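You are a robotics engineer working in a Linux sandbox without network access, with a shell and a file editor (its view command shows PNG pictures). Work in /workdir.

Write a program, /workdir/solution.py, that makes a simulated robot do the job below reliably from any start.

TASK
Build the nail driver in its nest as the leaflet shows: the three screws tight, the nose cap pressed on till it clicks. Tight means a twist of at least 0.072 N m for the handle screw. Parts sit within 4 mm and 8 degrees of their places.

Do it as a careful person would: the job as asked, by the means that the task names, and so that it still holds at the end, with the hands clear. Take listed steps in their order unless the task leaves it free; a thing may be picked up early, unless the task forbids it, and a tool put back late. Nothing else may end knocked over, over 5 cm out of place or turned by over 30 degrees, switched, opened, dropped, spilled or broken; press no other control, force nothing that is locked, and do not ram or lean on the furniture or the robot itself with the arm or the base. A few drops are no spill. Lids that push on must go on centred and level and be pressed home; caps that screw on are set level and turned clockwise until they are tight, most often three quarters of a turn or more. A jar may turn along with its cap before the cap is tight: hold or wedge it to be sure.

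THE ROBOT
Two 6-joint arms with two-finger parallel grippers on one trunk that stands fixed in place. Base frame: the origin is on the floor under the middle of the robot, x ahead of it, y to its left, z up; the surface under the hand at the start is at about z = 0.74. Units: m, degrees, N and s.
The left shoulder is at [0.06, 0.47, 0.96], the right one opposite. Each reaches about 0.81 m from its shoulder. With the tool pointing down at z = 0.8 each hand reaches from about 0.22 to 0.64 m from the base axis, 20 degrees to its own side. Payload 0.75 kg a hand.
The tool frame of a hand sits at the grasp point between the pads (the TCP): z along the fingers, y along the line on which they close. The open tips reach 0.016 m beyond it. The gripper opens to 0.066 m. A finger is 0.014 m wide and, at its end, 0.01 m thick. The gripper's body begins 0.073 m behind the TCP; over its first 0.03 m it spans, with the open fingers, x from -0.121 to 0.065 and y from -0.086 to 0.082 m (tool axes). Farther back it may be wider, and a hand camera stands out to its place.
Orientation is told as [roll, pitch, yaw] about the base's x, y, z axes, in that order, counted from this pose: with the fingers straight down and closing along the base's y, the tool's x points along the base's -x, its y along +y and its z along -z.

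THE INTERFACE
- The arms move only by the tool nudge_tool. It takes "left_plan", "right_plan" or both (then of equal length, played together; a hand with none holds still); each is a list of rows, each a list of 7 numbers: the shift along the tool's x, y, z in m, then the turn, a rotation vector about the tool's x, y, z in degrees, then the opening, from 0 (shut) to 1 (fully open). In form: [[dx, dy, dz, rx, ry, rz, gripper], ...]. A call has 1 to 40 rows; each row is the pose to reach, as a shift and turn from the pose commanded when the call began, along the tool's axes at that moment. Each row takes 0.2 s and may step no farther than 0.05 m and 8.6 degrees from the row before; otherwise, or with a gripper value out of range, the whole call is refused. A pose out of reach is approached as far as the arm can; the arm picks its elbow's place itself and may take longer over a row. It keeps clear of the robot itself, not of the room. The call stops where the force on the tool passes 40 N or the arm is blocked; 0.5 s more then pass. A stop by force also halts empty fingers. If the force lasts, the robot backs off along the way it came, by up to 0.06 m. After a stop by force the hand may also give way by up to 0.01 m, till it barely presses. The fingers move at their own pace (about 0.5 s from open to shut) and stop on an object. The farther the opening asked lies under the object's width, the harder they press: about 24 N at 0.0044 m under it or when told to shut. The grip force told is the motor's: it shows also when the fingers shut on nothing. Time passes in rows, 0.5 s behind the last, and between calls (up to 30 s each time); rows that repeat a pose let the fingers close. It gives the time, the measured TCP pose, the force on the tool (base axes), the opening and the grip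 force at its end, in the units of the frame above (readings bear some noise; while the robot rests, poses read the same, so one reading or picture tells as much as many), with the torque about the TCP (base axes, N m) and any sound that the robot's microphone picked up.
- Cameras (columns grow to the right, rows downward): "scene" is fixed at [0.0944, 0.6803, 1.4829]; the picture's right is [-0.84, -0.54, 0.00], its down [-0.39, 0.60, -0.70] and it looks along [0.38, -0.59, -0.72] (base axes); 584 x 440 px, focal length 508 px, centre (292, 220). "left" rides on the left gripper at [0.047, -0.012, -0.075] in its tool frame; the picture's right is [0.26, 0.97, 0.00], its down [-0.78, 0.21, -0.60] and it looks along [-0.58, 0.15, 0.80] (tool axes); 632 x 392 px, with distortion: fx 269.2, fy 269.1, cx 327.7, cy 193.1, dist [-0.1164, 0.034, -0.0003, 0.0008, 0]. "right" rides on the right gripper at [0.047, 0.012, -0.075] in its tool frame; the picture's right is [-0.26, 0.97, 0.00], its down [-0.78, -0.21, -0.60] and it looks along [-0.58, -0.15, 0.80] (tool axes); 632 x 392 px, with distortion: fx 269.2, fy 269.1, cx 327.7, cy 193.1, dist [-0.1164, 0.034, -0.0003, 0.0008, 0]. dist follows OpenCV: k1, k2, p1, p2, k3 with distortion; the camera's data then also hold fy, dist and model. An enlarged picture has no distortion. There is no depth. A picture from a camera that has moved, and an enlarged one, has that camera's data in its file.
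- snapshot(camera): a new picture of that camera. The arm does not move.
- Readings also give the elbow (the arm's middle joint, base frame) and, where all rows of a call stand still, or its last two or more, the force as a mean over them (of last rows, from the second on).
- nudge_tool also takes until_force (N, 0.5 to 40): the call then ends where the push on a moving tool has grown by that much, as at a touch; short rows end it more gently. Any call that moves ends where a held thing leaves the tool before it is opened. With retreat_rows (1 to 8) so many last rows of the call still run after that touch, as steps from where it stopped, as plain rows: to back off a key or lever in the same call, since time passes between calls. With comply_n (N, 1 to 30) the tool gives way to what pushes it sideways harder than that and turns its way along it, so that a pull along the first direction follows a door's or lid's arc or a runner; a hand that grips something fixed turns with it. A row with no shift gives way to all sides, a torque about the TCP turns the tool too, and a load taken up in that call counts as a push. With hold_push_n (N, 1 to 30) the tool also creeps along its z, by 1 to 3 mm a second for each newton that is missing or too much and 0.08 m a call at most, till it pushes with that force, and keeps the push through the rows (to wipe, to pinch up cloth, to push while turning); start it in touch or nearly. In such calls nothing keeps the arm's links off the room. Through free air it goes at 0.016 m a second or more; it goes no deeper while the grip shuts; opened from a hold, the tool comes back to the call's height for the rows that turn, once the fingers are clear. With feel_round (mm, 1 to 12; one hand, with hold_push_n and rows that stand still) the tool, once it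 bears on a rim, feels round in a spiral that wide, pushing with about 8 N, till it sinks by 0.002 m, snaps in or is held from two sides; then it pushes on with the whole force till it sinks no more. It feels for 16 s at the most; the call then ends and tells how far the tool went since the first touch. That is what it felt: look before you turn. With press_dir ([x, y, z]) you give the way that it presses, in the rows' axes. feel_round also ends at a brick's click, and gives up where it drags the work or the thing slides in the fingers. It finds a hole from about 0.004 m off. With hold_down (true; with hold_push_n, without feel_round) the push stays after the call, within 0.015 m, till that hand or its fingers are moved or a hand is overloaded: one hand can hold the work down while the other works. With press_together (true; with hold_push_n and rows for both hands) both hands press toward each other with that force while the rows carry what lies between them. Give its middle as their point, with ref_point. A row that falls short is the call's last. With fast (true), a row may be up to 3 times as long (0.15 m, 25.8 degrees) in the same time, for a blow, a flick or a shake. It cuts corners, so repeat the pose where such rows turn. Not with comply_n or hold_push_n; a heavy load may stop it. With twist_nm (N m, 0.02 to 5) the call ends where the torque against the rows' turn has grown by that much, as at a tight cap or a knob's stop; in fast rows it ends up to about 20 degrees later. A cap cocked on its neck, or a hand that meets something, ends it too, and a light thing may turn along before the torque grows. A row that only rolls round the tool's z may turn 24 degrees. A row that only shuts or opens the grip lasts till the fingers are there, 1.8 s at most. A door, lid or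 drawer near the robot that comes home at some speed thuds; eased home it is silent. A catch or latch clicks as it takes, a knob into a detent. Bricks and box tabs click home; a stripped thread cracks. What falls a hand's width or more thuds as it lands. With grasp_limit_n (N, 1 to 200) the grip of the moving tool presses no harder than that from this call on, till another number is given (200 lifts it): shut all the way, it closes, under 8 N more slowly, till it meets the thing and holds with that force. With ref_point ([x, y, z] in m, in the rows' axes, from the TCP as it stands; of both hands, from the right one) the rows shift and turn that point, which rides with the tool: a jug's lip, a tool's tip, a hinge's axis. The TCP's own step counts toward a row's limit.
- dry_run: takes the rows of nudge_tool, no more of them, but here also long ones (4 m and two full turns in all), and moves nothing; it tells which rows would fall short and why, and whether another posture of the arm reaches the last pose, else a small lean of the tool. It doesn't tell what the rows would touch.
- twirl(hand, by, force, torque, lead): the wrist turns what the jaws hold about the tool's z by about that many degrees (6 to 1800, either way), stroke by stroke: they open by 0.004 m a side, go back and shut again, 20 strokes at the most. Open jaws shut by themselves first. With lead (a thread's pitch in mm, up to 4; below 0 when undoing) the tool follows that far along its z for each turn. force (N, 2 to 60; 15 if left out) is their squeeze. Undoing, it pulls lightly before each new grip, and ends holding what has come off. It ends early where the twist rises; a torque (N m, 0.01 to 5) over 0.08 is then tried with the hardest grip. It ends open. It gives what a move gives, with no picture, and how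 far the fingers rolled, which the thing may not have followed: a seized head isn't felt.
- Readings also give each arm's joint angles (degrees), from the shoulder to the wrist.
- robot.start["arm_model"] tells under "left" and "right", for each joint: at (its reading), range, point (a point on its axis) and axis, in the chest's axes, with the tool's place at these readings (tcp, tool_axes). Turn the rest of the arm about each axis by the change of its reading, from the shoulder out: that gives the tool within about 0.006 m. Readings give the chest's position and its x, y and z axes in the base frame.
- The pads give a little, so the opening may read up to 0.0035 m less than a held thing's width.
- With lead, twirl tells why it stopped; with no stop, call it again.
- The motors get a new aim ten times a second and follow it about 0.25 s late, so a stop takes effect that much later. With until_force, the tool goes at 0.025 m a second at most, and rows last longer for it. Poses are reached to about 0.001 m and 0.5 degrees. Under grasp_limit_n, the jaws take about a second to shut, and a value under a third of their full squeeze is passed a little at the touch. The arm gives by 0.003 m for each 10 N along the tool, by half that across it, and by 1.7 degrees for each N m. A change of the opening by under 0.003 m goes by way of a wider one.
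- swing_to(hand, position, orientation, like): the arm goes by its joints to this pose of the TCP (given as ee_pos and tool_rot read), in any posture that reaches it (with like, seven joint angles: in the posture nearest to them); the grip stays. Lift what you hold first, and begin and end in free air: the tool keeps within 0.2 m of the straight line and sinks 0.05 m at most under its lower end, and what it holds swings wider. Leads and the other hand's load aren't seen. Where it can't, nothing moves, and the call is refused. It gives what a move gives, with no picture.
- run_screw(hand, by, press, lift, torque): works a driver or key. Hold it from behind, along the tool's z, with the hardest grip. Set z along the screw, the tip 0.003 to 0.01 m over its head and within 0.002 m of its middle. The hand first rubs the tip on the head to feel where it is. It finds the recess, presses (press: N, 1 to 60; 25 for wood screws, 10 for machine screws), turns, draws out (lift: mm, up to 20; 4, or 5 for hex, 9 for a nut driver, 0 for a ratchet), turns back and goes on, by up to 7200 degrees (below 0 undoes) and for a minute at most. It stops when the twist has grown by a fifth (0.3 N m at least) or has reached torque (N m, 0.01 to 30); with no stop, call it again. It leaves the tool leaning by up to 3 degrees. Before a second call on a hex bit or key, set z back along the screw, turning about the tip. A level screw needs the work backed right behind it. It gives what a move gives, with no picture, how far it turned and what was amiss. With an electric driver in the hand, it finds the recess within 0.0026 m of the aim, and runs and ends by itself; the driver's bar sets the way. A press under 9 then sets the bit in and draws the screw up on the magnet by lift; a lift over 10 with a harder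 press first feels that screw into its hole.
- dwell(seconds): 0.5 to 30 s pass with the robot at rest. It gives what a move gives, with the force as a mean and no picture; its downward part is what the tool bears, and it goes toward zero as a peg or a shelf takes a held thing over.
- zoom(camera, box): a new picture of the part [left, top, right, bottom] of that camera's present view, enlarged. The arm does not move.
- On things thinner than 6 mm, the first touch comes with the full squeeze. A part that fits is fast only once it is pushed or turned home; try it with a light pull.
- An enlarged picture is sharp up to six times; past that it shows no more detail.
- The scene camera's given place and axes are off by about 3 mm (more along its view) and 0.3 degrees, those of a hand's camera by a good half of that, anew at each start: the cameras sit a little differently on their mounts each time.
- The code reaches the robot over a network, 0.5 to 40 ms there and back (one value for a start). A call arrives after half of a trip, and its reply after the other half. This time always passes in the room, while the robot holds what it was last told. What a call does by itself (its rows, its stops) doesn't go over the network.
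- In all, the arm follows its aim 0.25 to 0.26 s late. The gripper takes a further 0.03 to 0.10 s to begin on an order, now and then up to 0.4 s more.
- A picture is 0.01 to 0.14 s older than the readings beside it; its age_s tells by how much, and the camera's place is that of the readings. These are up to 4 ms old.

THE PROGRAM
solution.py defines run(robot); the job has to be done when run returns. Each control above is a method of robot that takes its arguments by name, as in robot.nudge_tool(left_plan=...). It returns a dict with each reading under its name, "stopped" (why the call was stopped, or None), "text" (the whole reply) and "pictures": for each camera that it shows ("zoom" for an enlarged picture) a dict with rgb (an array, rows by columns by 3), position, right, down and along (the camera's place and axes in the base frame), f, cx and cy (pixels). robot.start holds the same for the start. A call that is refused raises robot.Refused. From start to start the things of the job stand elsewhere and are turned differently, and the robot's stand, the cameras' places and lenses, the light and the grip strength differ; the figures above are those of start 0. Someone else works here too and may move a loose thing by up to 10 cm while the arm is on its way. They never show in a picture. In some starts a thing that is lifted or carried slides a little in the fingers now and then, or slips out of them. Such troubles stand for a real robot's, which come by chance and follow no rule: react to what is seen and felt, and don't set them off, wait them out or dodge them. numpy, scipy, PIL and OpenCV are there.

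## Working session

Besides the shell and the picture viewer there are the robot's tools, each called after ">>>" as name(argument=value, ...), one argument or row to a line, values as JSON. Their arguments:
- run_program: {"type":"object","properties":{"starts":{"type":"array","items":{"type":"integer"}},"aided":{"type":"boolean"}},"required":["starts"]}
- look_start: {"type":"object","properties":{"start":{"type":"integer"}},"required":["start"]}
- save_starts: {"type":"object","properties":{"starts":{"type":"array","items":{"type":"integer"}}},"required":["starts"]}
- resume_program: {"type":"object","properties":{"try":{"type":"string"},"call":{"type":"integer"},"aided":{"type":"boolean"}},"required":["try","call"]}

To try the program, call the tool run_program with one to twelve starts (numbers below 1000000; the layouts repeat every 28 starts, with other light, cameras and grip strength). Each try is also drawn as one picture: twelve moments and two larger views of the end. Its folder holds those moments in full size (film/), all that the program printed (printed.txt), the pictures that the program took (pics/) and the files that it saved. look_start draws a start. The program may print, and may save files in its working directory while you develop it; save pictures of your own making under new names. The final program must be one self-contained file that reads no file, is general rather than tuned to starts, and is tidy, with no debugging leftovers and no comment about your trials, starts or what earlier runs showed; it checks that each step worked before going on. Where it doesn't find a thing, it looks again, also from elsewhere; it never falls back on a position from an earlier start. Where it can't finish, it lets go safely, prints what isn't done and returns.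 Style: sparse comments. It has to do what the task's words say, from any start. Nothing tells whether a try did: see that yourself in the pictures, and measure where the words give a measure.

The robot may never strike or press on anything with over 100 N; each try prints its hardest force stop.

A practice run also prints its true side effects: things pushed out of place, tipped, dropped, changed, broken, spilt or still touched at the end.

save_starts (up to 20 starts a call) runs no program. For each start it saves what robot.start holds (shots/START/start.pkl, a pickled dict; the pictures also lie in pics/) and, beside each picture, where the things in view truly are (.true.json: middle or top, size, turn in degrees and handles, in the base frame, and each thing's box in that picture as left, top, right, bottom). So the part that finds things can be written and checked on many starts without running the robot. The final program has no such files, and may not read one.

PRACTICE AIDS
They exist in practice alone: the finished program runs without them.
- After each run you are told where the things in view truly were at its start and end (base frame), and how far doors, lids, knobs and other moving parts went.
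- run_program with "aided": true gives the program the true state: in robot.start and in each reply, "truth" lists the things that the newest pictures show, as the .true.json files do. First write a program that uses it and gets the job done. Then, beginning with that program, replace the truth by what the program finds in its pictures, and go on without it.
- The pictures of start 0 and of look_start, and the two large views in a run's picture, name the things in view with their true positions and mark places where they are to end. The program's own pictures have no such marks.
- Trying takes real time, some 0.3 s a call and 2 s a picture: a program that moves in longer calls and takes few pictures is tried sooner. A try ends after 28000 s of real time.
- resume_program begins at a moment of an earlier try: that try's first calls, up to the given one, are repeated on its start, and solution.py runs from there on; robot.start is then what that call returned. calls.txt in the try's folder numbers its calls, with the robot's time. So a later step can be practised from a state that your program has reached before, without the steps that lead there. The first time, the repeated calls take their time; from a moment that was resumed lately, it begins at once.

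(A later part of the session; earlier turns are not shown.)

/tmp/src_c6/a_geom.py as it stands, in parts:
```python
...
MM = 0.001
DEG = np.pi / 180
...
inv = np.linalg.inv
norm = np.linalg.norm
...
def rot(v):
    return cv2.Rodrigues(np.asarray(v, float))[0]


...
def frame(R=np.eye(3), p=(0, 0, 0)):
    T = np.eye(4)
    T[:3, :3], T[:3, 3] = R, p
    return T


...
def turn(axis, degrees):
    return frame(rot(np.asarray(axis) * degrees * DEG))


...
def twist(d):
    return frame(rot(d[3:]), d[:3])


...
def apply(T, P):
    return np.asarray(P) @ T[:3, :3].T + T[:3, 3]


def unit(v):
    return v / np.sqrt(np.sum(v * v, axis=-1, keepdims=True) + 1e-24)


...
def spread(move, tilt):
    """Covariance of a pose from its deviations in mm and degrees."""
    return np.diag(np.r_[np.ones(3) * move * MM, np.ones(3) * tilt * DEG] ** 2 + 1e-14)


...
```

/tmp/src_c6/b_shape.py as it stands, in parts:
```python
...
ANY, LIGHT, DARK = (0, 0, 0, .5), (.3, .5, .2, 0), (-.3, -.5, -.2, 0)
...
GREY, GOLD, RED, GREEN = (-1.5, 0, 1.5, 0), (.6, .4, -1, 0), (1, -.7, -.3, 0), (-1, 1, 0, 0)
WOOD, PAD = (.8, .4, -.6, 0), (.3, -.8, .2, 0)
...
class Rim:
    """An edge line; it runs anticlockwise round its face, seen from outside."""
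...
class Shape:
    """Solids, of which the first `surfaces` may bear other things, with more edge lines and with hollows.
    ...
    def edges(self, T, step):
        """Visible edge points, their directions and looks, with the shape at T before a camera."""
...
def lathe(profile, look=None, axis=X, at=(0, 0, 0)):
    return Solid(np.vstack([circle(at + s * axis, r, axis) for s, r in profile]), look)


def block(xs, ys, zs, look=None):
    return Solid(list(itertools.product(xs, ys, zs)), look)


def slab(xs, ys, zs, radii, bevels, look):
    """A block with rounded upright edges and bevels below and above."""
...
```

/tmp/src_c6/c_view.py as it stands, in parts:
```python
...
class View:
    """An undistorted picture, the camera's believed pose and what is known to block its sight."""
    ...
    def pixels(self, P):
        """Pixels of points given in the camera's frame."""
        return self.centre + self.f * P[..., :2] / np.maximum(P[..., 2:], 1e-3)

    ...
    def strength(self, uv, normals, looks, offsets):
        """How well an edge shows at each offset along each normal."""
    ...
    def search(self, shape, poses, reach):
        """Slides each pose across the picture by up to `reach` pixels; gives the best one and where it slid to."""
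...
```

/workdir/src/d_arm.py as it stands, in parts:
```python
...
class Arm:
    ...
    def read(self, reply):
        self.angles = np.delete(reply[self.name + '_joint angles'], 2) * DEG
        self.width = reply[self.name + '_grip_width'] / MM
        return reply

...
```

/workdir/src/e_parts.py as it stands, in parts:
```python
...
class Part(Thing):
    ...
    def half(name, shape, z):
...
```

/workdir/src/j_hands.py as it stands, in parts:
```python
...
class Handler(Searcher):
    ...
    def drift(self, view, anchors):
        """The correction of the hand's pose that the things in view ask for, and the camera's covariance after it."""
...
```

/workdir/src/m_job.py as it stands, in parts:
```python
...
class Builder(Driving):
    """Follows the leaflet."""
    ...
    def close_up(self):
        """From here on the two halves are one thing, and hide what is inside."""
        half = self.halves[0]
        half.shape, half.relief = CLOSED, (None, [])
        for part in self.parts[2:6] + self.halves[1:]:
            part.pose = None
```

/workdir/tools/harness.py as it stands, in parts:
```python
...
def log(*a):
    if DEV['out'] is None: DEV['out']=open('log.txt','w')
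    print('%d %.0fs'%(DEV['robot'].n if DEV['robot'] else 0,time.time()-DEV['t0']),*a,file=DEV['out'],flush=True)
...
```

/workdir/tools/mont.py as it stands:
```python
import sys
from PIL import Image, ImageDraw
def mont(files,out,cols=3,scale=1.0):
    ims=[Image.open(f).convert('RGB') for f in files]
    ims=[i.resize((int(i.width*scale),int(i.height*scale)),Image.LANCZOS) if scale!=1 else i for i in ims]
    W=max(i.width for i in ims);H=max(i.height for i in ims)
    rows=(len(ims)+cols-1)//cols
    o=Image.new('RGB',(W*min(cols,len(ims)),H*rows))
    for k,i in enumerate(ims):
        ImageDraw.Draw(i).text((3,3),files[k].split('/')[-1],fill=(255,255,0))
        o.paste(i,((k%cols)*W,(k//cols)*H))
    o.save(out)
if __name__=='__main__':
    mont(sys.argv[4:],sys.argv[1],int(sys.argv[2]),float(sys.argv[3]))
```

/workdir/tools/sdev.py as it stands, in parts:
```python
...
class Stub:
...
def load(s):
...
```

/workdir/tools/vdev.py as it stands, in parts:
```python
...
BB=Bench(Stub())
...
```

```bash
cd /workdir; ls runs | tail -8; grep -n -A60 "CHECKPOINT driver" runs/034_start58/log.txt | cut -c1-220; cat tools/vdev.py; cat /tmp/b1.py
```

```text
031_start58
031_start66
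031_start77
032_start58
033_start58
034_start28
034_start31
034_start58
99:359 694s CHECKPOINT driver
100-361 697s sight driver 0.92 [-2.65 -0.44  0.14  0.15  0.16  0.6 ]
101-369 705s pick miss [-0.32 -0.68  0.4 ] width 41.6
102-371 709s lifted [0.88] [ 2.07  0.03 -1.28 -0.57  0.42  0.06]
103-378 720s aim left [0.8  0.82] [-4.08  0.39  1.39 -0.4  -1.78  0.6 ] [ 3.27 -9.63 15.46] B[  3. -11.] z11 sz4 ax[0.01, 0.06] turn -0 yaw 153
104-379 721s rise left 0.54 [-0.13  0.09  3.78] T[0, 1, 4] t0 y153.0
105-386 749s peck [-2.16 -0.18 -0.34] B[ 2. -7.] z0 sz4 ax[-0.01, 0.04] turn -0 yaw 152
106-392 756s aim left [0.86 0.82] [-0.7   0.24  0.76 -0.04 -2.49 -0.05] [ 0.56 -6.91 14.97] B[ 1. -7.] z10 sz4 ax[0.0, 0.05] turn -0 yaw 152
107-399 774s peck [-0.13  0.35 -0.56] B[-2. -8.] z1 sz4 ax[0.01, 0.05] turn 0 yaw 153
108-401 782s press 6 [ 3.75 -4.19  1.51] B[-7. -5.] z0 sz4 ax[0.02, 0.05] turn -1487 yaw 156
109-407 788s aim left [0.87 0.85] [-0.59 -0.18  0.36  0.1  -3.02  0.58] [-6.12 -5.   10.32] B[-7. -6.] z8 sz4 ax[0.03, 0.06] turn -1540 yaw 156
110-408 789s rise left 0.67 [-0.16  0.07  3.42] T[0, 1, 4] t0 y156.0
111-414 809s peck [-1.11 -3.41 -4.22] B[0. 0.] z7 sz4 ax[0.0, 0.01] turn -1540 yaw 155
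112-420 816s aim left [0.88 0.81] [ 0.17  0.43 -0.17 -0.11 -1.13  0.25] [ 1.82  0.97 22.41] B[1. 1.] z17 sz4 ax[0.01, 0.01] turn -1608 yaw 99
113-423 827s peck [ 0.25 -2.07 -4.56] B[0. 0.] z6 sz4 ax[-0.01, 0.01] turn -1608 yaw 99
114-429 833s aim left [0.85 0.82] [ 0.09 -1.2  -0.45 -0.52 -0.79 -0.33] [ 0.28 -1.32 19.44] B[ 0. -2.] z14 sz4 ax[0.0, 0.01] turn -1608 yaw 103
115-433 846s peck [-1.78 -2.77 -5.32] B[-1.  0.] z5 sz4 ax[0.0, 0.0] turn -1781 yaw -70
116-439 853s aim left [0.83 0.82] [ 0.04 -0.12  0.5   1.1  -0.28 -0.14] [ 0.65  1.58 19.3 ] B[1. 0.] z14 sz4 ax[0.0, 0.0] turn -1830 yaw -117
117-442 864s peck [-1.01 -3.08 -3.94] B[0. 0.] z5 sz4 ax[-0.01, 0.01] turn -2004 yaw 70
118-448 873s aim left [0.81 0.73] [-0.59  0.75  0.15  0.12 -0.74  0.13] [ 0.13  1.06 17.44] B[ 2. -1.] z13 sz4 ax[-0.01, 0.01] turn -2015 yaw 59
119-454 896s peck [-0.13 -2.39 -3.5 ] B[0. 0.] z4 sz4 ax[0.01, 0.01] turn -2252 yaw -178
120-460 903s aim left [0.84 0.83] [ 0.73  0.39  0.1  -0.35 -0.1   0.38] [ 1.18  0.16 15.84] B[ 1. -2.] z11 sz4 ax[0.01, 0.01] turn -2314 yaw 117
121-467 930s peck [-1.72 -3.09 -3.93] B[0. 0.] z4 sz2 ax[0.0, 0.0] turn -2458 yaw -26
122-473 937s aim left [0.87 0.82] [-0.22 -0.42 -0.36 -0.47 -0.37 -0.27] [ 3.17  1.82 19.12] B[3. 1.] z14 sz2 ax[-0.01, -0.01] turn -2523 yaw -90
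123-476 945s peck [-1.25 -2.47 -2.78] B[0. 0.] z3 sz2 ax[-0.01, 0.0] turn -2616 yaw 177
124-482 951s aim left [0.88 0.73] [-0.62 -0.02  0.45  0.49 -0.25 -0.2 ] [ 1.49  1.66 17.57] B[1. 0.] z13 sz2 ax[-0.01, -0.01] turn -2643 yaw 150
125-489 965s peck [ 2.22 -5.1  -4.76] B[-3. -1.] z6 sz2 ax[0.01, 0.01] turn -2773 yaw 23
126-495 971s aim left [0.85 0.73] [ 0.13  0.26  0.02  0.11 -0.63  0.14] [-2.46  1.73 18.83] B[-2.  0.] z14 sz2 ax[0.0, 0.01] turn -2826 yaw -12
127-499 981s peck [-0.47 -2.11 -2.44] B[0. 0.] z4 sz2 ax[0.0, 0.0] turn -2874 yaw -49
128-505 988s aim left [0.86 0.72] [-0.45  0.8   0.15 -0.37 -1.07  0.21] [ 1.03 -1.51 15.23] B[ 1. -1.] z11 sz2 ax[0.0, 0.01] turn -2874 yaw -49
129-509 997s peck [-2.33 -2.45 -0.64] B[4. 6.] z2 sz2 ax[-0.02, -0.02] turn -2874 yaw -49
130-515 1004s aim left [0.79 0.72] [-0.19 -1.55 -0.8  -0.87  0.53 -0.64] [ 5.67  4.49 15.51] B[5. 6.] z11 sz2 ax[-0.02, -0.02] turn -2874 yaw -49
131-519 1013s peck [-3.28 -2.41 -0.15] B[4. 7.] z1 sz2 ax[-0.02, -0.02] turn -2898 yaw -59
132-525 1020s aim left [0.89 0.72] [ 0.28  0.01  0.6   1.19  0.9  -0.43] [ 3.95  5.68 14.71] B[4. 6.] z10 sz2 ax[-0.03, -0.02] turn -2898 yaw -59
133-529 1028s peck [-1.16 -1.54 -4.19] B[ 0. -3.] z5 sz2 ax[-0.01, 0.01] turn -3005 yaw -165
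134-535 1035s aim left [0.85 0.7 ] [-0.29 -0.18 -0.13  0.48 -1.31  0.01] [ 3.21 -1.39 19.98] B[ 2. -1.] z16 sz2 ax[-0.01, 0.01] turn -3065 yaw 145
135-539 1042s peck [-2.92 -2.41 -2.49] B[4. 4.] z3 sz2 ax[-0.02, -0.01] turn -3084 yaw 136
136-545 1048s aim left [0.85 0.72] [ 0.06 -0.12 -0.4  -0.03  0.68 -0.08] [ 3.7   5.22 16.67] B[4. 4.] z12 sz2 ax[-0.02, -0.01] turn -3084 yaw 136
137-549 1055s peck [-3.88 -0.02 -4.41] B[ 3. -4.] z5 sz2 ax[-0.01, 0.01] turn -3196 yaw 36
138-555 1063s aim left [0.8  0.71] [-0.22  0.54  0.44  0.11 -1.28  0.11] [ 3.41 -4.39 18.91] B[ 3. -5.] z14 sz2 ax[-0.02, 0.02] turn -3252 yaw -4
139-559 1069s peck [-4.26 -1.67 -3.51] B[3. 1.] z5 sz2 ax[-0.02, -0.01] turn -3328 yaw -63
140-565 1075s aim left [0.81 0.82] [ 1.18 -0.3  -0.07 -0.28  0.04  0.18] [ 5.05  2.42 19.14] B[5. 0.] z14 sz0 ax[-0.02, 0.0] turn -3391 yaw -108
141-569 1083s peck [-3.79 -0.39  0.39] B[ 7. -3.] z0 sz0 ax[-0.02, 0.01] turn -3391 yaw -108
142-575 1090s aim left [0.79 0.82] [-0.25  0.01 -0.18  0.09  0.07  0.01] [ 5.72 -0.19 13.2 ] B[ 7. -3.] z8 sz0 ax[-0.02, 0.01] turn -3391 yaw -108
143-580 1098s peck [-4.21 -2.56 -4.84] B[5. 2.] z5 sz0 ax[-0.02, 0.01] turn -3442 yaw -143
144-586 1105s aim left [0.79 0.81] [-0.41 -0.53 -0.12  0.17 -0.07 -0.15] [ 4.61  4.81 19.25] B[5. 2.] z14 sz0 ax[-0.02, 0.01] turn -3442 yaw -143
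145-590 1112s peck [-3.99  0.64  0.67] B[ 7. -4.] z0 sz0 ax[-0.03, 0.02] turn -3442 yaw -143
146-596 1119s aim left [0.78 0.81] [0.28 0.45 0.13 0.24 0.01 0.09] [ 6.69 -2.01 13.94] B[ 8. -5.] z9 sz0 ax[-0.03, 0.02] turn -3442 yaw -143
147-601 1128s peck [ 2.9  -5.14 -4.25] B[-3. -1.] z4 sz0 ax[0.01, 0.02] turn -3558 yaw 105
148-607 1135s aim left [0.81 0.82] [ 0.11  1.7   0.38 -0.25 -0.86  0.86] [-4.    2.5  18.16] B[-4.  0.] z13 sz0 ax[0.01, 0.01] turn -3602 yaw 90
149-610 1141s peck [-2.79 -2.73 -4.03] B[ 3. -2.] z4 sz0 ax[-0.01, 0.01] turn -3646 yaw 48
150-616 1147s aim left [0.8  0.71] [-0.86 -0.   -0.18 -1.64 -2.    0.1 ] [ 3.03 -2.01 18.45] B[ 3. -2.] z14 sz0 ax[-0.01, 0.02] turn -3762 yaw -55
151-620 1155s peck [-3.43 -2.34 -2.89] B[3. 3.] z4 sz0 ax[-0.01, -0.01] turn -3810 yaw -94
152-626 1161s aim left [0.77 0.81] [ 0.82  0.11 -0.13 -0.71  0.31  0.15] [ 4.27  4.99 19.24] B[4. 5.] z14 sz0 ax[-0.01, -0.01] turn -3863 yaw -128
153-630 1167s peck [-2.01 -2.2  -2.42] B[0. 0.] z2 sz0 ax[0.0, 0.0] turn -3863 yaw -128
154-632 1173s Traceback (most recent call last):
155-  File "solution.py", line 1980, in run
156-    B.build()
157-    ~~~~~~~^^
158-  File "solution.py", line 1891, in build
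159-    self.persist(self.driver, self.drive)
exec(open('/workdir/tools/sdev.py').read())
BB=Bench(Stub())
def loadview(f):
    r=pickle.load(open(f,'rb'));bl=[]
    for n,T in r['blockers']:
        bl.append((BB.part(n).shape if isinstance(n,str) else (PALM if n>70 else fingers(n)),T))
    v=View(dict(rgb=cv2.imdecode(r['rgb'],1),f=r['f'],cx=r['centre'][0]+.5,cy=r['centre'][1]+.5),r['pose'],bl)
    v.rec=r;return v
def rawview(f):
    j=json.load(open(f.replace('.png','.json')));j=j.get('camera',j) if isinstance(j.get('camera'),dict) else j
    p=dict(j,rgb=cv2.imread(f)[...,::-1].copy());return View(p,campose(p))
exec(open('/workdir/tools/vdev.py').read())
import re
def show(*a): pass
H=Handler(Stub());st=pickle.load(open('runs/027_start3/state_over.pkl','rb'))
for t,d in zip(H.things,st['things']): t.__dict__.update(d)
half=H.parts[0];half.shape=CLOSED;BB=H
drv=H.driver
full=Shape(drv.shape.solids[:3]+[lathe([(0,.7),(9,2.8)],ANY,Z),lathe([(9,3.1),(86,3.1)],ANY,Z)],drv.shape.rims)
L=[l for l in open('runs/027_start3/log.txt') if 'belief' in l]
hole=apply(half.pose@H.parts[10].home,np.zeros(3))
ims=[]
for l in L:
    n=int(l.split()[0]);tru=np.array(eval(l[l.index('(['):l.index('])')+2])[0])
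    own=loadview(glob.glob('runs/027_start3/v%04d*.pkl'%(n-1))[0]);side=loadview(glob.glob('runs/027_start3/v%04d*.pkl'%n)[0])
    for v in (own,side): v.blockers=[b for b in v.blockers if b[0] is not drv.shape]
    pose=own.rec['fits'][-1][1]
    d,oc=H.drift(own,[H.nest,half]);sd,sc=H.drift(side,[H.nest,half])
    out=[(d@pose)[:3,3]-hole]
    cov=carried(shift(z=-142),spread(1,1.5))
    p1,c1,s1=own.track(full,[pose],cov,3);out.append((d@p1)[:3,3]-hole)
    there=inv(sd)@d
    cov=2*c1+carried(inv(own.pose)@p1,oc)+carried(inv(side.pose)@there@p1,sc)
    p2,c2,s2=side.track(full,[there@p1],cov,5);out.append((sd@p2)[:3,3]-hole)
    t=tru-(.368,.039,.780)
    print(n,'%.2f %.2f'%(s1,s2),*[(o-t)/MM for o in out],np.sqrt(np.diag(c2))[:3]/MM)
    if n in (597,617,632):
        T=(sd@p2).copy();T[:3,3]=hole+t;T=inv(sd)@T
        for v,P in ((side,T),(own,inv(d)@sd@T)):
            im=cv2.resize(np.clip(v.rgb*1.6,0,255).astype(np.uint8),None,fx=2,fy=2,interpolation=cv2.INTER_CUBIC)
            for p in v.edges(full,inv(v.pose)@P,5)[1]: cv2.circle(im,(int(2*p[0]+1),int(2*p[1]+1)),1,(0,255,0),-1)
            c=np.int32(2*v.project(apply(P,[0,0,.012])));im=np.pad(im,((200,200),(200,200),(0,0)))[c[1]:c[1]+400,c[0]:c[0]+400];ims.append(im)
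cv2.imwrite('/tmp/m.png',np.vstack([np.hstack(ims[::2]),np.hstack(ims[1::2])])[...,::-1])
```

```bash
cd /workdir; grep -n "step\|PLAN\|TRUTH\|check\|rise" runs/034_start58/log.txt | cut -c1-200 | head -60; python3 - <<'E'
import json
for t in json.load(open('/workdir/shots/2/pics/000_scene.true.json')) if False else []: pass
import glob
f=glob.glob('/workdir/shots/2/**/*true.json',recursive=True);print(f)
for g in f:
    d=json.load(open(g))
    L=d if isinstance(d,list) else d.get('things',d)
    for t in L:
        if any(k in t['name'] for k in('electric','shaft','way','block','rack')): print(t)
E
```

```text
14:114 251s TRUTH [([0.334, -0.094, 0.76], 0, -95.0), ([0.303, -0.22, 0.754], 0, 97.0), ([0.335, -0.142, 0.76], 0, 119.0)]
17:120 261s PLAN pegged half ('left', 0.91, 6, 0.0, array([ 0.26,  0.  , -0.97]), array([ 0.26,  0.  , -0.97]))
23:144 296s step 0 [-0.3  -0.32 -0.44] high 0.3 0.6 [0.91 0.91] [-0.09  0.14 -0.34  0.33  0.11  0.02] T[-1, 3, 1] t0 y-90.0
24:148 300s check pegged half 0.87 [ 0.54  0.28 -0.11  0.33 -0.23 -0.04] T[-1, 3, 0] t0 y-90.0
25:149 301s check pegged half 0.93 [ 0.54  0.13 -0.43 -0.22 -0.11 -0.09] T[-1, 3, 0] t0 y-90.0
26:150 304s TRUTH pegged half True T[-1, 3, 0] t0 y-90.0
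28:150 304s PLAN tube ('right', 0.03, 6, 0.0, array([ 0.  ,  0.09, -1.  ]), array([ 0.,  0., -1.]))
35:175 346s step 0 [ 0.82 -0.7   0.12] high -0.2 -0.0 [0.53 0.82] [ 0.39  0.01 -0.13  0.07  0.16  0.03] T[-1, 1, 0] t90 y-2.0
36:179 350s check tube 0.54 [-0.95 -0.05  0.41  0.01  0.92 -0.15] T[-1, 0, 0] t90 y-1.0
37:180 351s check tube 0.74 [-0.98 -0.01 -0.14 -0.57  0.07  0.17] T[-1, 0, 0] t90 y-1.0
38:181 354s TRUTH tube True T[-1, 0, 0] t90 y-1.0
45:181 354s PLAN drilled half ('left', 1.54, 6, 0.0, array([ 0.,  0., -1.]), array([ 0.,  0., -1.]))
51:201 397s step 0 [-0.46  0.29 -5.93] high 1.9 10.1 [0.76 0.62] [-0.14  0.12 -0.11 -0.65  2.76 -0.11] T[1, 0, 7] t3 y-90.0
52:204 415s step 1 [0.05 0.1  0.08] high -0.8 0.7 [0.75 0.63] [-0.61  0.14 -0.11 -0.17  0.55 -0.11] T[0, 0, 1] t0 y-90.0
53:208 421s check drilled half 0.76 [ 0.19 -0.13 -2.43  0.46 -1.42 -0.07] T[0, 0, 1] t0 y-90.0
54:209 422s check drilled half 0.65 [-0.02  0.12 -0.33  0.03 -0.37 -0.23] T[0, 0, 1] t0 y-90.0
55:210 425s TRUTH drilled half True T[0, 0, 1] t0 y-90.0
57:210 427s PLAN screw ('right', 0.99, 6, 3.7, array([-0.09,  0.  , -1.  ]), array([-0.09,  0.  , -1.  ]))
65:252 495s step 0 [-0.12  1.12  1.57] high -1.6 -1.5 [0.61 0.84] [-0.03 -0.04  0.72 -0.46 -0.34  0.06] T[1, -1, 19] t2 y146.0
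66:255 506s step 0 [ 2.92 -1.85 -2.83] high 2.6 3.0 [0.56 0.29] [ 0.25 -0.01 -0.06  0.12  3.78 -0.01] T[-1, 1, 13] t11 y150.0
72:290 559s step 0 [ 1.26  0.72 -0.06] high -0.2 0.2 [0.65 0.56] [-0.3  -0.03 -0.19  0.04 -2.62 -0.02] T[-1, -1, 20] t1 y151.0
73:293 568s step 0 [ 1.77  0.01 -1.4 ] high 1.2 1.5 [0.71 0.8 ] [-0.34 -0.03  0.2  -0.12 -2.29  0.03] T[0, 0, 11] t2 y151.0
74:297 573s rise right 0.71 [-0.08  0.06  5.84] T[0, 0, 4] t0 y152.0
75:298 574s rise left 0.71 [-0.22  0.48  4.43] T[0, 0, 4] t0 y152.0
76:299 577s TRUTH screw True T[0, 0, 4] t0 y152.0
78:299 580s PLAN screw ('right', 1.23, 6, 4.0, array([-0.17,  0.  , -0.98]), array([-0.17,  0.  , -0.98]))
83:319 620s step 0 [ 0.87 -0.24  0.89] high -0.9 -0.9 [0.67 0.5 ] [-0.05 -0.03 -0.02  0.33  0.06 -0.05] T[-1, 0, 21] t1 y-14.0
84:322 629s step 0 [ 0.96 -1.32  1.98] high -2.3 -1.7 [0.65 0.  ] [-0.3   0.06 -0.07  0.13 -3.72 -0.  ] T[1, 0, 9] t0 y-14.0
85:326 633s rise right 0.68 [0.02 0.23 6.06] T[0, 0, 4] t0 y-20.0
86:327 635s rise left 0.69 [-0.07 -0.04  4.83] T[0, 0, 4] t0 y-20.0
87:328 637s TRUTH screw True T[0, 0, 4] t0 y-20.0
89:328 640s PLAN screw ('right', 1.0, 6, 4.0, array([ 0.,  0., -1.]), array([ 0.,  0., -1.]))
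94:350 675s step 0 [-0.08  0.49 -0.99] high 1.0 1.0 [0.66 0.85] [-0.31 -0.18  0.52 -0.02  0.11 -0.08] T[1, 0, 22] t1 y179.0
95:353 683s step 0 [-6.98 -0.44 -2.24] high 0.3 2.8 [0.74 0.35] [ -1.68   0.34   0.05   0.43 -14.52   0.02] T[1, 0, 10] t1 y179.0
96:357 690s rise right 0.80 [ 0.57 -0.09  2.42] T[1, -1, 4] t0 y178.0
97:358 691s rise left 0.82 [-0.1  -0.19  4.48] T[1, -1, 4] t0 y178.0
98:359 694s TRUTH screw True T[1, -1, 4] t0 y178.0
104:379 721s rise left 0.54 [-0.13  0.09  3.78] T[0, 1, 4] t0 y153.0
110:408 789s rise left 0.67 [-0.16  0.07  3.42] T[0, 1, 4] t0 y156.0
162:    if step():
['/workdir/shots/2/pics/000_scene.true.json', '/workdir/shots/2/pics/000_right.true.json', '/workdir/shots/2/pics/000_left.true.json']
{'name': 'electric cross screwdriver', 'centre': [0.397, -0.429, 0.899], 'size': [0.042, 0.042, 0.134], 'yaw': -100.0, 'tilt': 0, 'foot_top_z': [0.832, 0.966], 'box': [293, 308, 335, 396]}
{'name': 'way bar (green end pushed in: it drives in; red: o', 'centre': [0.392, -0.428, 0.848], 'moves': 'slides', 'axis': [-0.98, 0.18, -0.01], 'now': 0.005, 'shut_open': [-0.005, 0.005], 'box': [288, 374, 330, 390]}
{'name': 'screwdriver block', 'centre': [0.442, -0.437, 0.775], 'size': [0.076, 0.16, 0.07], 'yaw': -100.0, 'tilt': 0, 'foot_top_z': [0.74, 0.81], 'box': [281, 371, 410, 440]}
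{'name': 'electric cross screwdriver', 'centre': [0.397, -0.429, 0.899], 'size': [0.042, 0.042, 0.134], 'yaw': -100.0, 'tilt': 0, 'foot_top_z': [0.832, 0.966], 'box': [128, 88, 245, 190]}
{'name': 'way bar (green end pushed in: it drives in; red: o', 'centre': [0.392, -0.428, 0.848], 'moves': 'slides', 'axis': [-0.98, 0.18, -0.01], 'now': 0.005, 'shut_open': [-0.005, 0.005], 'box': [211, 74, 226, 90]}
{'name': 'screwdriver block', 'centre': [0.442, -0.437, 0.775], 'size': [0.076, 0.16, 0.07], 'yaw': -100.0, 'tilt': 0, 'foot_top_z': [0.74, 0.81], 'box': [195, 48, 296, 184]}
{'name': 'electric cross screwdriver', 'centre': [0.397, -0.429, 0.899], 'size': [0.042, 0.042, 0.134], 'yaw': -100.0, 'tilt': 0, 'foot_top_z': [0.832, 0.966]}
{'name': 'way bar (green end pushed in: it drives in; red: o', 'centre': [0.392, -0.428, 0.848], 'moves': 'slides', 'axis': [-0.98, 0.18, -0.01], 'now': 0.005, 'shut_open': [-0.005, 0.005]}
{'name': 'screwdriver block', 'centre': [0.442, -0.437, 0.775], 'size': [0.076, 0.16, 0.07], 'yaw': -100.0, 'tilt': 0, 'foot_top_z': [0.74, 0.81]}
```

```bash
cd /workdir; ls runs/034_start58 | grep "v04[123]" | grep png | tr '\n' ' '; python3 tools/mont.py /tmp/m.png 2 1 $(ls runs/034_start58/v042[5-9]*.png | head -4)
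```

```text
v0416_129.png v0418_130.png v0419_131.png v0419_132.png v0425_133.png v0427_134.png v0428_135.png v0428_136.png v0435_137.png v0437_138.png v0438_139.png v0438_140.png 
```

View /tmp/m.png

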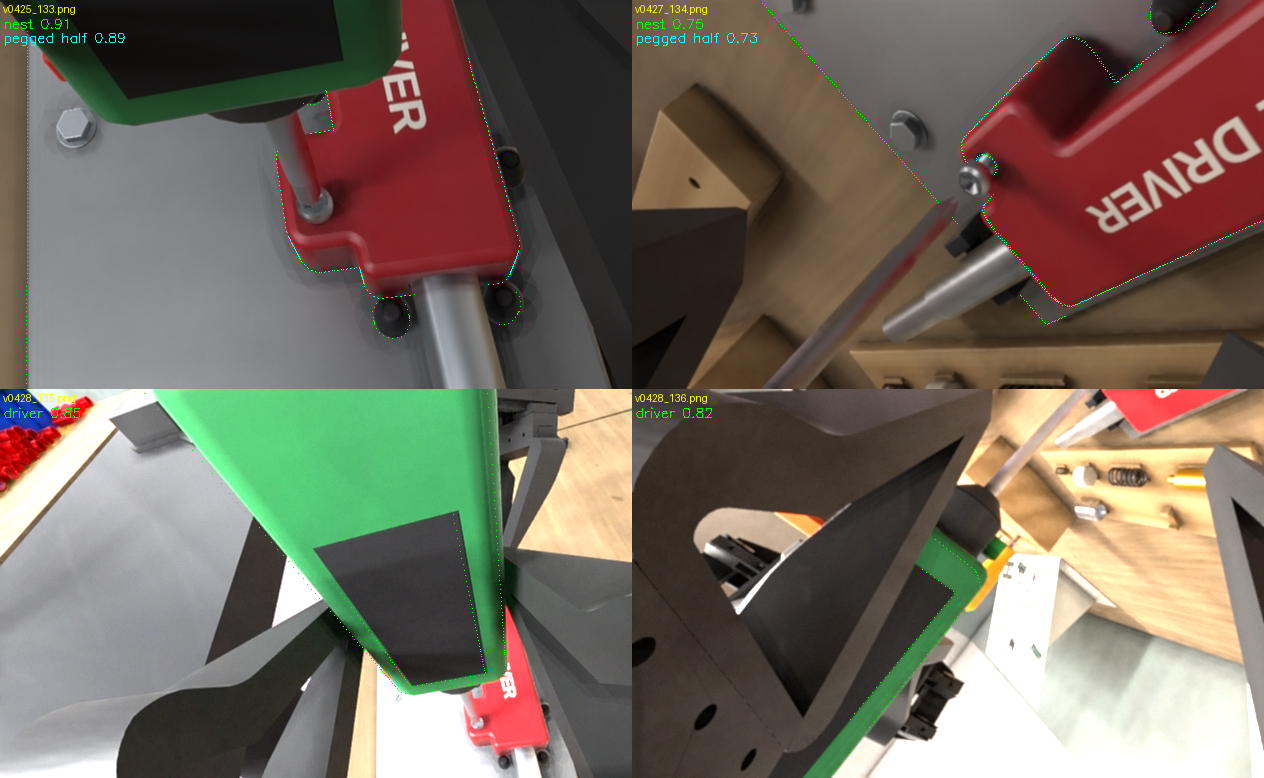

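```bash
cd /workdir; cat > /tmp/c1.py <<'E'
exec(open('/workdir/tools/vdev.py').read())
import re
def show(*a): pass
def load(run):
    global BB
    H=Builder(Stub());st=pickle.load(open(run+'/state_driver.pkl','rb'))
    for t,d in zip(H.things,st['things']): t.__dict__.update(d)
    H.close_up();BB=H;half=H.parts[0];drv=H.driver
    F=sorted(glob.glob(run+'/v*.pkl'));out=[]
    for l in open(run+'/log.txt'):
        if ' aim ' not in l or 'B[' not in l: continue
        n=int(l.split()[0]);m=re.search(r'B\[ *(\S+) +(\S+?) *\] z(\S+) sz\S+ ax\[(\S+), (\S+)\]',l)
        tru=np.array([float(x) for x in m.groups()])
        fs=[f for f in F if n-5<=int(os.path.basename(f)[1:5])<=n-1]
        if len(fs)!=4: continue
        oa,sa,ob,sb=map(loadview,fs)
        for v in (oa,sa,ob,sb): v.blockers=[b for b in v.blockers if b[0] is not drv.shape or v in (oa,sa)]
        d,oc=H.drift(oa,[H.nest,half]);sd,sc=H.drift(sa,[H.nest,half])
        pose=d@ob.rec['fits'][-1][1]
        hole=min((apply(half.pose@s.home,np.zeros(3)) for s in H.screws),key=lambda p:norm(p-pose[:3,3]))
        out.append(dict(n=n,oa=oa,sa=sa,ob=ob,sb=sb,d=d,sd=sd,oc=oc,sc=sc,pose=pose,tip=hole+tru[:3]*MM,ax=tru[3:],hole=hole,run=run))
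    return out
if __name__=='__main__':
    D=sum((load('runs/034_start%d'%s)[::3] for s in (58,31,28)),[])
    for e in D: print(e['run'][-2:],e['n'],(e['pose'][:3,3]-e['tip'])/MM,e['pose'][:2,2],e['ax'])
    for e in D:
        for k in('oa','sa','ob','sb'): e[k]=(e[k].rgb,e[k].f,e[k].centre,e[k].pose,[(s,e[k].pose@inv(b)) for s,b,_,_ in e[k].blockers])
    pickle.dump(D,open('/tmp/drv.pkl','wb'))
E
time python3 /tmp/c1.py
```

```text
Traceback (most recent call last):
  File "/tmp/c1.py", line 24, in <module>
    D=sum((load('runs/034_start%d'%s)[::3] for s in (58,31,28)),[])
  File "/tmp/c1.py", line 24, in <genexpr>
    D=sum((load('runs/034_start%d'%s)[::3] for s in (58,31,28)),[])
           ~~~~^^^^^^^^^^^^^^^^^^^^^^
  File "/tmp/c1.py", line 14, in load
    fs=[f for f in F if n-5<=int(os.path.basename(f)[1:5])<=n-1]
                                 ^^
NameError: name 'os' is not defined. Did you forget to import 'os'?

real	0m3.635s
user	0m2.678s
sys	0m0.160s
```

```bash
cd /workdir; sed -i 's/^import re$/import re,os/' /tmp/c1.py; time python3 /tmp/c1.py
```

```text
58 378 [0.27 1.37 4.46] [0.01 0.06] [0.01 0.06]
58 420 [ 0.82 -0.03  5.41] [0. 0.] [0.01 0.01]
58 448 [-1.87  2.06  4.44] [-0.  0.] [-0.01  0.01]
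58 482 [0.49 1.66 4.57] [-0.01 -0.01] [-0.01 -0.01]
58 515 [ 0.67 -1.51  4.51] [-0.02 -0.02] [-0.02 -0.02]
58 545 [-0.3   1.22  4.67] [-0.02 -0.02] [-0.02 -0.01]
58 575 [-1.28  2.81  5.2 ] [-0.01 -0.  ] [-0.02  0.01]
58 607 [0.   2.5  5.16] [ 0.01 -0.  ] [0.01 0.01]
31 374 [-0.84  2.27  1.89] [-0.01  0.02] [0.   0.02]
31 411 [-0.58  1.14  4.22] [-0.   -0.01] [ 0.   -0.02]
31 447 [ 0.35 -3.06  1.1 ] [-0.01  0.  ] [ 0.01 -0.03]
31 479 [ 1.64 -1.77  1.16] [-0.02  0.  ] [ 0.02 -0.05]
31 519 [ 4.58 -6.21  0.94] [ 0.01 -0.01] [ 0.05 -0.06]
31 549 [ 2.74 -3.44  1.44] [ 0.   -0.01] [ 0.02 -0.05]
31 591 [-0.97  2.77  4.83] [ 0.01 -0.02] [ 0.01 -0.01]
31 624 [-0.45  0.12  1.72] [0.01 0.02] [0.01 0.01]
28 484 [0.84 1.71 5.02] [0.   0.02] [0.   0.01]
28 521 [0.82 0.43 3.16] [ 0. -0.] [ 0.   -0.03]
28 554 [0.41 1.81 5.5 ] [ 0.02 -0.02] [ 0.01 -0.02]
28 586 [-0.41  1.85  2.63] [0.01 0.  ] [ 0.   -0.01]
28 623 [-0.78  1.61  1.09] [-0.   -0.02] [-0.01 -0.02]
28 668 [0.08 2.21 0.76] [-0.   -0.02] [-0.01 -0.02]
28 720 [-0.19  2.67  2.52] [-0.01  0.01] [-0.01  0.01]
28 751 [-0.62  1.88  1.67] [ 0.01 -0.01] [ 0.   -0.02]
real	0m27.896s
user	0m25.402s
sys	0m2.607s
```

```bash
cd /workdir; cat > /tmp/c2.py <<'E'
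exec(open('/workdir/tools/vdev.py').read())
D=pickle.load(open('/tmp/drv.pkl','rb'))
def mk(t): return View(dict(rgb=t[0],f=t[1],cx=t[2][0]+.5,cy=t[2][1]+.5),t[3],t[4])
for e in D:
    for k in('oa','sa','ob','sb'): e[k]=mk(e[k])
    z=unit(np.r_[e['ax'],1]);R=e['pose'][:3,:3];e['true']=frame(rot(np.cross(R[:,2],z))@R,e['tip'])
def draw(v,shape,T,gain=1.7,gap=6):
    im=np.clip(v.rgb*gain,0,255).astype(np.uint8)
    for p in v.edges(shape,inv(v.pose)@T,gap)[1]: im[int(round(p[1])),int(round(p[0]))]=(255,255,0)
    return im[:389,:632]
E
cat > /tmp/c3.py <<'E'
exec(open('/tmp/c2.py').read())
ims=[]
for k in (0,1,9,16):
    e=D[k];ims.append(draw(e['sb'],BB.driver.shape,inv(e['sd'])@e['true']))
ims=[np.pad(i,((0,392-i.shape[0]),(0,632-i.shape[1]),(0,0))) for i in ims]
cv2.imwrite('/tmp/m.png',np.vstack([np.hstack(ims[:2]),np.hstack(ims[2:])])[...,::-1])
E
python3 /tmp/c3.py; ls runs/034_start58/v036*.png runs/034_start58/v037*.png
```

```text
runs/034_start58/v0361_113.png
runs/034_start58/v0371_114.png
runs/034_start58/v0374_115.png
runs/034_start58/v0376_116.png
runs/034_start58/v0377_117.png
runs/034_start58/v0377_118.png
runs/034_start58/v0379_119.png
```

View /tmp/m.png

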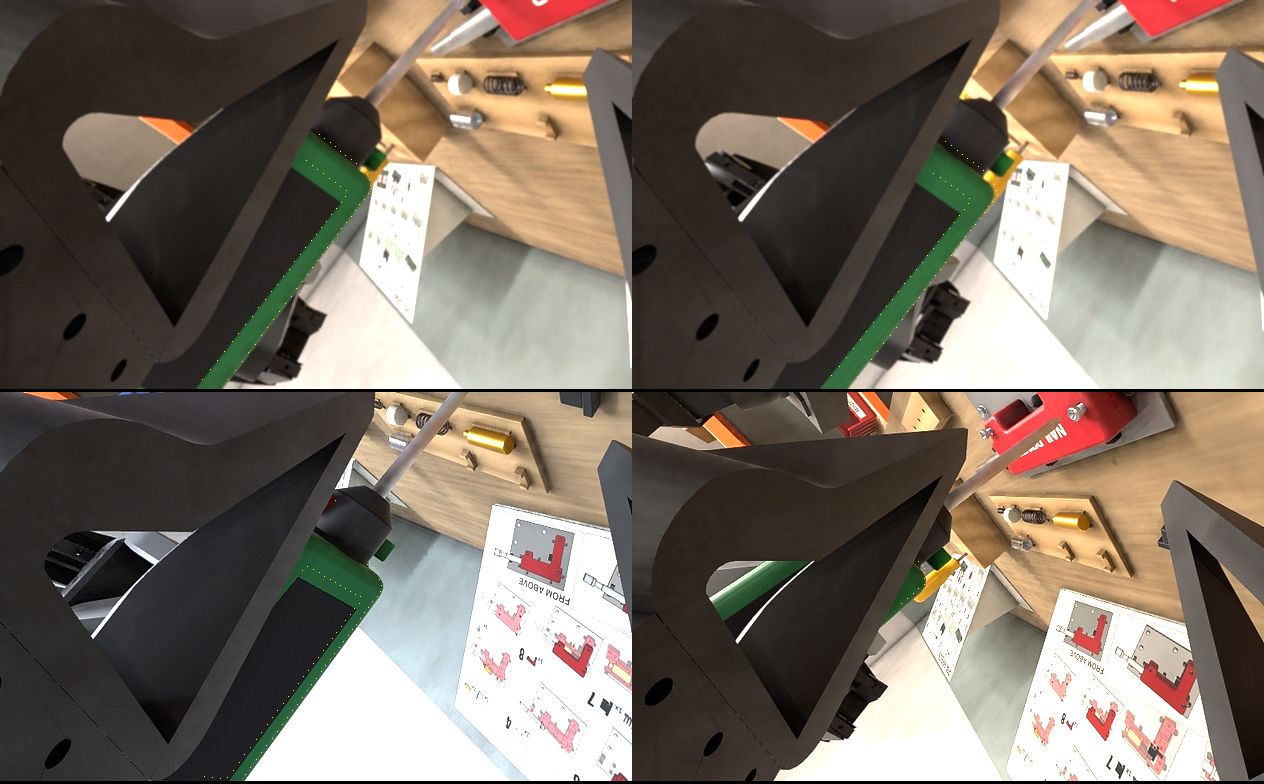

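```bash
cd /workdir; a=$(grep "sight driver" runs/034_start31/log.txt | cut -d' ' -f1); b=$(grep "sight driver" runs/034_start28/log.txt | cut -d' ' -f1); python3 tools/mont.py /tmp/m.png 2 1 runs/034_start58/v0361_113.png runs/034_start58/v0371_114.png runs/034_start31/v0${a}_*.png runs/034_start28/v0${b}_*.png; grep -A2 "sight driver" runs/034_start*/log.txt
```

```text
runs/034_start28/log.txt:470 827s sight driver 0.84 [-1.37 -1.73  0.54  0.21  0.03  0.25]
runs/034_start28/log.txt-475 832s pick miss [ 0.02  0.41 -1.21] width 41.9
runs/034_start28/log.txt-477 835s lifted [0.88] [ 2.89  0.04 -2.05 -0.75  0.15  0.11]
--
runs/034_start31/log.txt:359 733s sight driver 0.83 [-0.83 -1.54  0.43  0.05 -0.06 -0.13]
runs/034_start31/log.txt-365 739s pick miss [ 0.44 -0.55 -0.11] width 41.9
runs/034_start31/log.txt-367 742s lifted [0.82] [ 2.79 -0.02 -1.53 -0.44  0.14 -0.13]
--
runs/034_start58/log.txt:361 697s sight driver 0.92 [-2.65 -0.44  0.14  0.15  0.16  0.6 ]
runs/034_start58/log.txt-369 705s pick miss [-0.32 -0.68  0.4 ] width 41.6
runs/034_start58/log.txt-371 709s lifted [0.88] [ 2.07  0.03 -1.28 -0.57  0.42  0.06]
```

View /tmp/m.png

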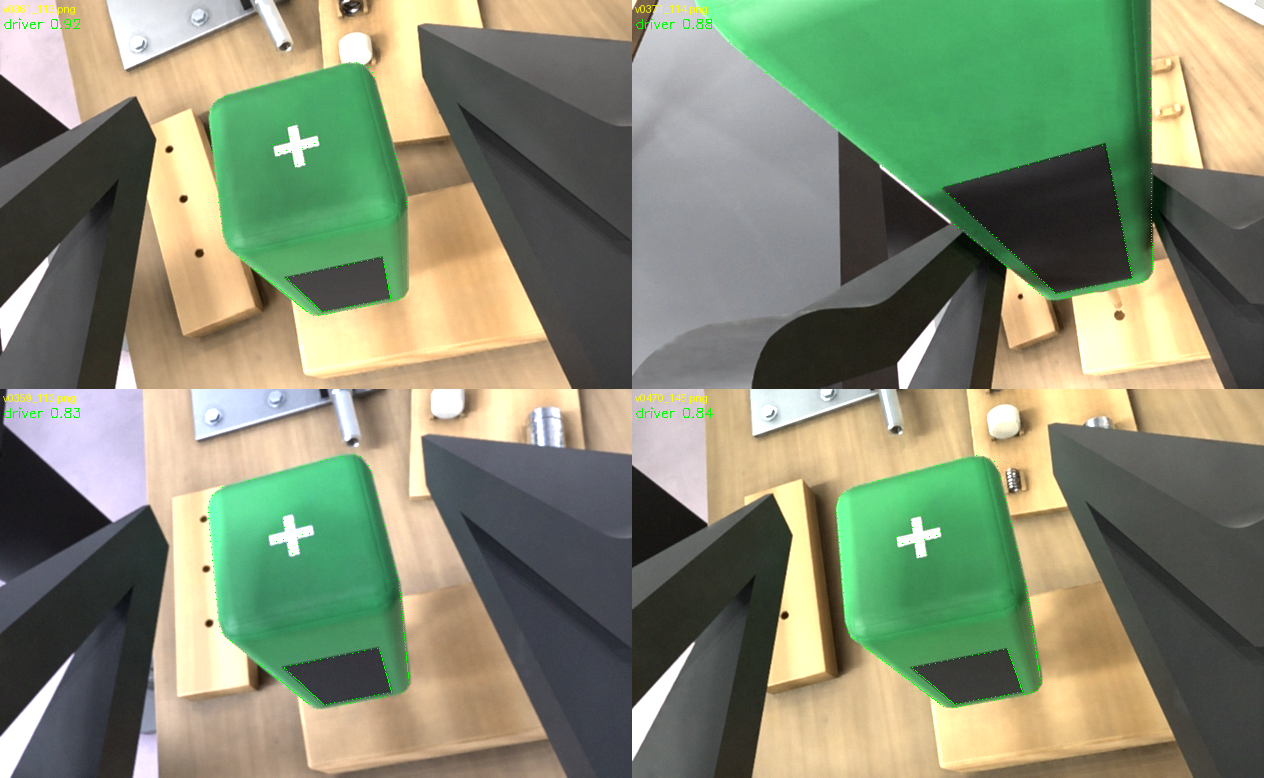

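```bash
cd /workdir; cat > /tmp/c4.py <<'E'
exec(open('/tmp/c2.py').read())
names='W z0 padx pady p0 p1 c0 c1 cz zc r b0'.split()
x0=np.array([21,111,21,13.3,123,186,9,15,86,95,5.4,4.])
def make(x):
    W,z0,px,py,p0,p1,c0,c1,cz,zc,r,b0=x
    cross=np.vstack([apply(turn(Z,a),[(5.2,-1.2,220),(5.2,1.2,220),(1.2,1.2,220)]) for a in (0,90,180,270)])
    pads=[Rim([(s*max(px,W),s*y,z) for y,z in((-py,p0),(py,p0),(py,p1),(-py,p1))],s*X,PAD) for s in(1,-1)]
    return Shape([slab((-W,W),(-W,W),(z0,220),[r]*4,(b0,5.4),GREEN),block((-3.6,3.6),(-30.5,30.5),(97.3,106),None),
        lathe([(cz,c0),(zc,c1),(112,c1)],DARK,Z)],[Rim(cross,look=LIGHT),*pads])
def goals(v,shape,T,wide):
    P,uv,n,looks=v.edges(shape,T,6)
    if len(P)<8: return None
    off=np.arange(-wide-1,wide+1.1,.5);s=v.strength(uv,n,looks,off)
    b,p,a=s[:,:-2],s[:,1:-1],s[:,2:];merit=np.sqrt(np.maximum(p,0))*(p>=b)*(p>a)
    k=np.arange(len(P)),np.argmax(merit*np.exp(-(off[1:-1]/wide)**2),axis=1)
    f=off[1:-1][k[1]]+np.clip(.25*(a[k]-b[k])/np.maximum(2*p[k]-b[k]-a[k],1e-6),-.5,.5)
    return P,uv,n,f,np.clip((merit[k]**2-.02)/.08,0,1),looks
def dense(v,shape,T):
    r=shape.edges(T,.0004);return v.pixels(apply(T,r[:,:3])),r[:,6:]
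S=[e for e in D if not(e['run'].endswith('31') and e['n'] in(447,479,519,549))]
for e in S:
    e['p']=np.zeros(18)
    e['Wt']=np.zeros((18,18));e['Wt'][:6,:6]=inv(spread(.7,[.4,.4,3]));e['Wt'][6:12,6:12]=inv(e['oc']*4);e['Wt'][12:,12:]=inv(e['sc']*4)
def rel(e,k,p):
    v=e[k];cam=(e['d'] if k=='ob' else e['sd'])@v.pose@twist(p[6:12] if k=='ob' else p[12:])
    return inv(cam)@e['true']@twist(p[:6])
x=x0.copy();free=[0,1,3,4,5,6,7,8,9,10,11]
sig=np.array([1,3,.3,2,5,5,3,3,.5,4,2,2])
for it,wide in enumerate((14,10,7,5,4,3,3,3)):
    shape=make(x);sh=[make(x+.3*np.eye(12)[j]) for j in free]
    A=np.diag(1/sig[free]**2);g=A@(x0-x)[free];back=[];good=[]
    for e in S:
        Js,Jp,rs,ws=[],[],[],[]
        for k in('ob','sb'):
            v=e[k];T=rel(e,k,e['p']);G=goals(v,shape,T,wide)
            if G is None: continue
            P,uv,n,f,tr,looks=G
            Jp.append(np.array([np.sum((v.pixels(apply(rel(e,k,e['p']+1e-5*u),P))-uv)*n,axis=1)/1e-5 for u in np.eye(18)]).T)
            cols=[]
            for s in sh:
                q,lk=dense(v,s,T);i=cKDTree(np.c_[q,lk*100]).query(np.c_[uv,looks*100])[1];c=np.sum((q[i]-uv)*n,axis=1)/.3;cols.append(c*(abs(c)<15))
            Js.append(np.array(cols).T);rs.append(f);ws.append(tr/(1+(f/(.4*wide))**2)**2/4);good.append((k,np.mean(tr*(abs(f)<1.3))))
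        Js,Jp,r,w=np.vstack(Js),np.vstack(Jp),np.concatenate(rs),np.concatenate(ws)
        Hpp=Jp.T@(w[:,None]*Jp)+e['Wt'];gp=Jp.T@(w*r)-e['Wt']@e['p'];Hps=Jp.T@(w[:,None]*Js);K=inv(Hpp)
        if it>1: A=A+Js.T@(w[:,None]*Js)-Hps.T@K@Hps;g=g+Js.T@(w*r)-Hps.T@K@gp
        back.append((K,gp,Hps))
    dx=np.linalg.solve(A,g);x[free]+=dx
    for e,(K,gp,Hps) in zip(S,back): e['p']+=K@(gp-Hps@dx)
    print(it,dict(zip(names,x.round(1).tolist())),[round(np.mean([q for k,q in good if k==kk]),2) for kk in('ob','sb')])
print(np.sqrt(np.diag(inv(A))).round(2))
print(np.array([e['p'][:6]/np.r_[[MM]*3,[DEG]*3] for e in S]).round(1))
ims=[draw(S[k][kk],make(x),S[k][kk].pose@rel(S[k],kk,S[k]['p'])) for k,kk in((1,'sb'),(9,'sb'),(1,'ob'),(13,'sb'))]
ims=[np.pad(i,((0,392-i.shape[0]),(0,632-i.shape[1]),(0,0))) for i in ims]
cv2.imwrite('/tmp/m.png',np.vstack([np.hstack(ims[:2]),np.hstack(ims[2:])])[...,::-1])
E
time python3 /tmp/c4.py
```

```text
0 {'W': 21.0, 'z0': 111.0, 'padx': 21.0, 'pady': 13.3, 'p0': 123.0, 'p1': 186.0, 'c0': 9.0, 'c1': 15.0, 'cz': 86.0, 'zc': 95.0, 'r': 5.4, 'b0': 4.0} [np.float64(0.13), np.float64(0.37)]
1 {'W': 21.0, 'z0': 111.0, 'padx': 21.0, 'pady': 13.3, 'p0': 123.0, 'p1': 186.0, 'c0': 9.0, 'c1': 15.0, 'cz': 86.0, 'zc': 95.0, 'r': 5.4, 'b0': 4.0} [np.float64(0.38), np.float64(0.81)]
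2 {'W': 20.8, 'z0': 111.8, 'padx': 21.0, 'pady': 13.1, 'p0': 124.6, 'p1': 187.3, 'c0': 7.8, 'c1': 14.4, 'cz': 86.0, 'zc': 94.0, 'r': 5.7, 'b0': 4.0} [np.float64(0.53), np.float64(0.8)]
3 {'W': 20.6, 'z0': 112.1, 'padx': 21.0, 'pady': 13.0, 'p0': 125.4, 'p1': 188.2, 'c0': 7.3, 'c1': 14.4, 'cz': 85.9, 'zc': 93.9, 'r': 5.4, 'b0': 4.0} [np.float64(0.62), np.float64(0.89)]
4 {'W': 20.5, 'z0': 112.1, 'padx': 21.0, 'pady': 12.9, 'p0': 125.7, 'p1': 188.7, 'c0': 7.0, 'c1': 14.3, 'cz': 85.8, 'zc': 93.8, 'r': 5.1, 'b0': 4.0} [np.float64(0.64), np.float64(0.93)]
5 {'W': 20.5, 'z0': 112.1, 'padx': 21.0, 'pady': 12.9, 'p0': 125.7, 'p1': 188.9, 'c0': 6.9, 'c1': 14.3, 'cz': 85.7, 'zc': 93.7, 'r': 5.1, 'b0': 4.2} [np.float64(0.65), np.float64(0.94)]
6 {'W': 20.5, 'z0': 112.1, 'padx': 21.0, 'pady': 12.9, 'p0': 125.7, 'p1': 189.0, 'c0': 6.9, 'c1': 14.3, 'cz': 85.7, 'zc': 93.7, 'r': 5.1, 'b0': 4.2} [np.float64(0.65), np.float64(0.94)]
7 {'W': 20.5, 'z0': 112.1, 'padx': 21.0, 'pady': 12.9, 'p0': 125.7, 'p1': 189.1, 'c0': 7.0, 'c1': 14.3, 'cz': 85.7, 'zc': 93.7, 'r': 5.2, 'b0': 4.3} [np.float64(0.65), np.float64(0.94)]
[0.07 0.16 0.04 0.15 0.15 0.27 0.11 0.19 0.28 0.25 0.19]
[[-0.7  0.4 -0.2  0.1  0.1  0.5]
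 [-0.3  0.5  0.5  0.2  0.3  0.8]
 [-0.2 -0.6  0.3 -0.1 -0.  -0.4]
 [-1.   0.6  0.3 -0.   0.   0.4]
 [-0.2  0.   0.5 -0.2  0.1  1.5]
 [-0.6  0.3  0.7  0.   0.2 -0.2]
 [-0.6 -0.4  0.4 -0.2 -0.  -0.2]
 [-0.5  0.2  0.2  0.1  0.  -0. ]
 [-0.  -0.3 -0.3 -0.1  0.1  0.4]
 [ 0.4  0.3 -0.3 -0.1  0.2  1.4]
 [-0.7 -0.2  0.1 -0.1  0.  -1.1]
 [-0.6  0.2 -0.2  0.1 -0.1 -1.3]
 [ 0.   0.1 -0.1 -0.2 -0.   4.2]
 [ 0.1  0.4  0.  -0.3  0.2 -0.1]
 [-0.8  1.   0.8 -0.1 -0.3  0.6]
 [-0.1 -0.1 -0.5 -0.3 -0.1  2.4]
 [-0.2  0.5 -0.  -0.  -0.1 -0.6]
 [-0.5  0.4  0.1 -0.2 -0.1  5.3]
 [-0.7  0.1 -0.5  0.  -0.3  0.3]
 [ 0.3  0.2 -0.4 -0.2  0.2 -0.5]]
real	0m19.063s
user	0m16.305s
sys	0m2.902s
```

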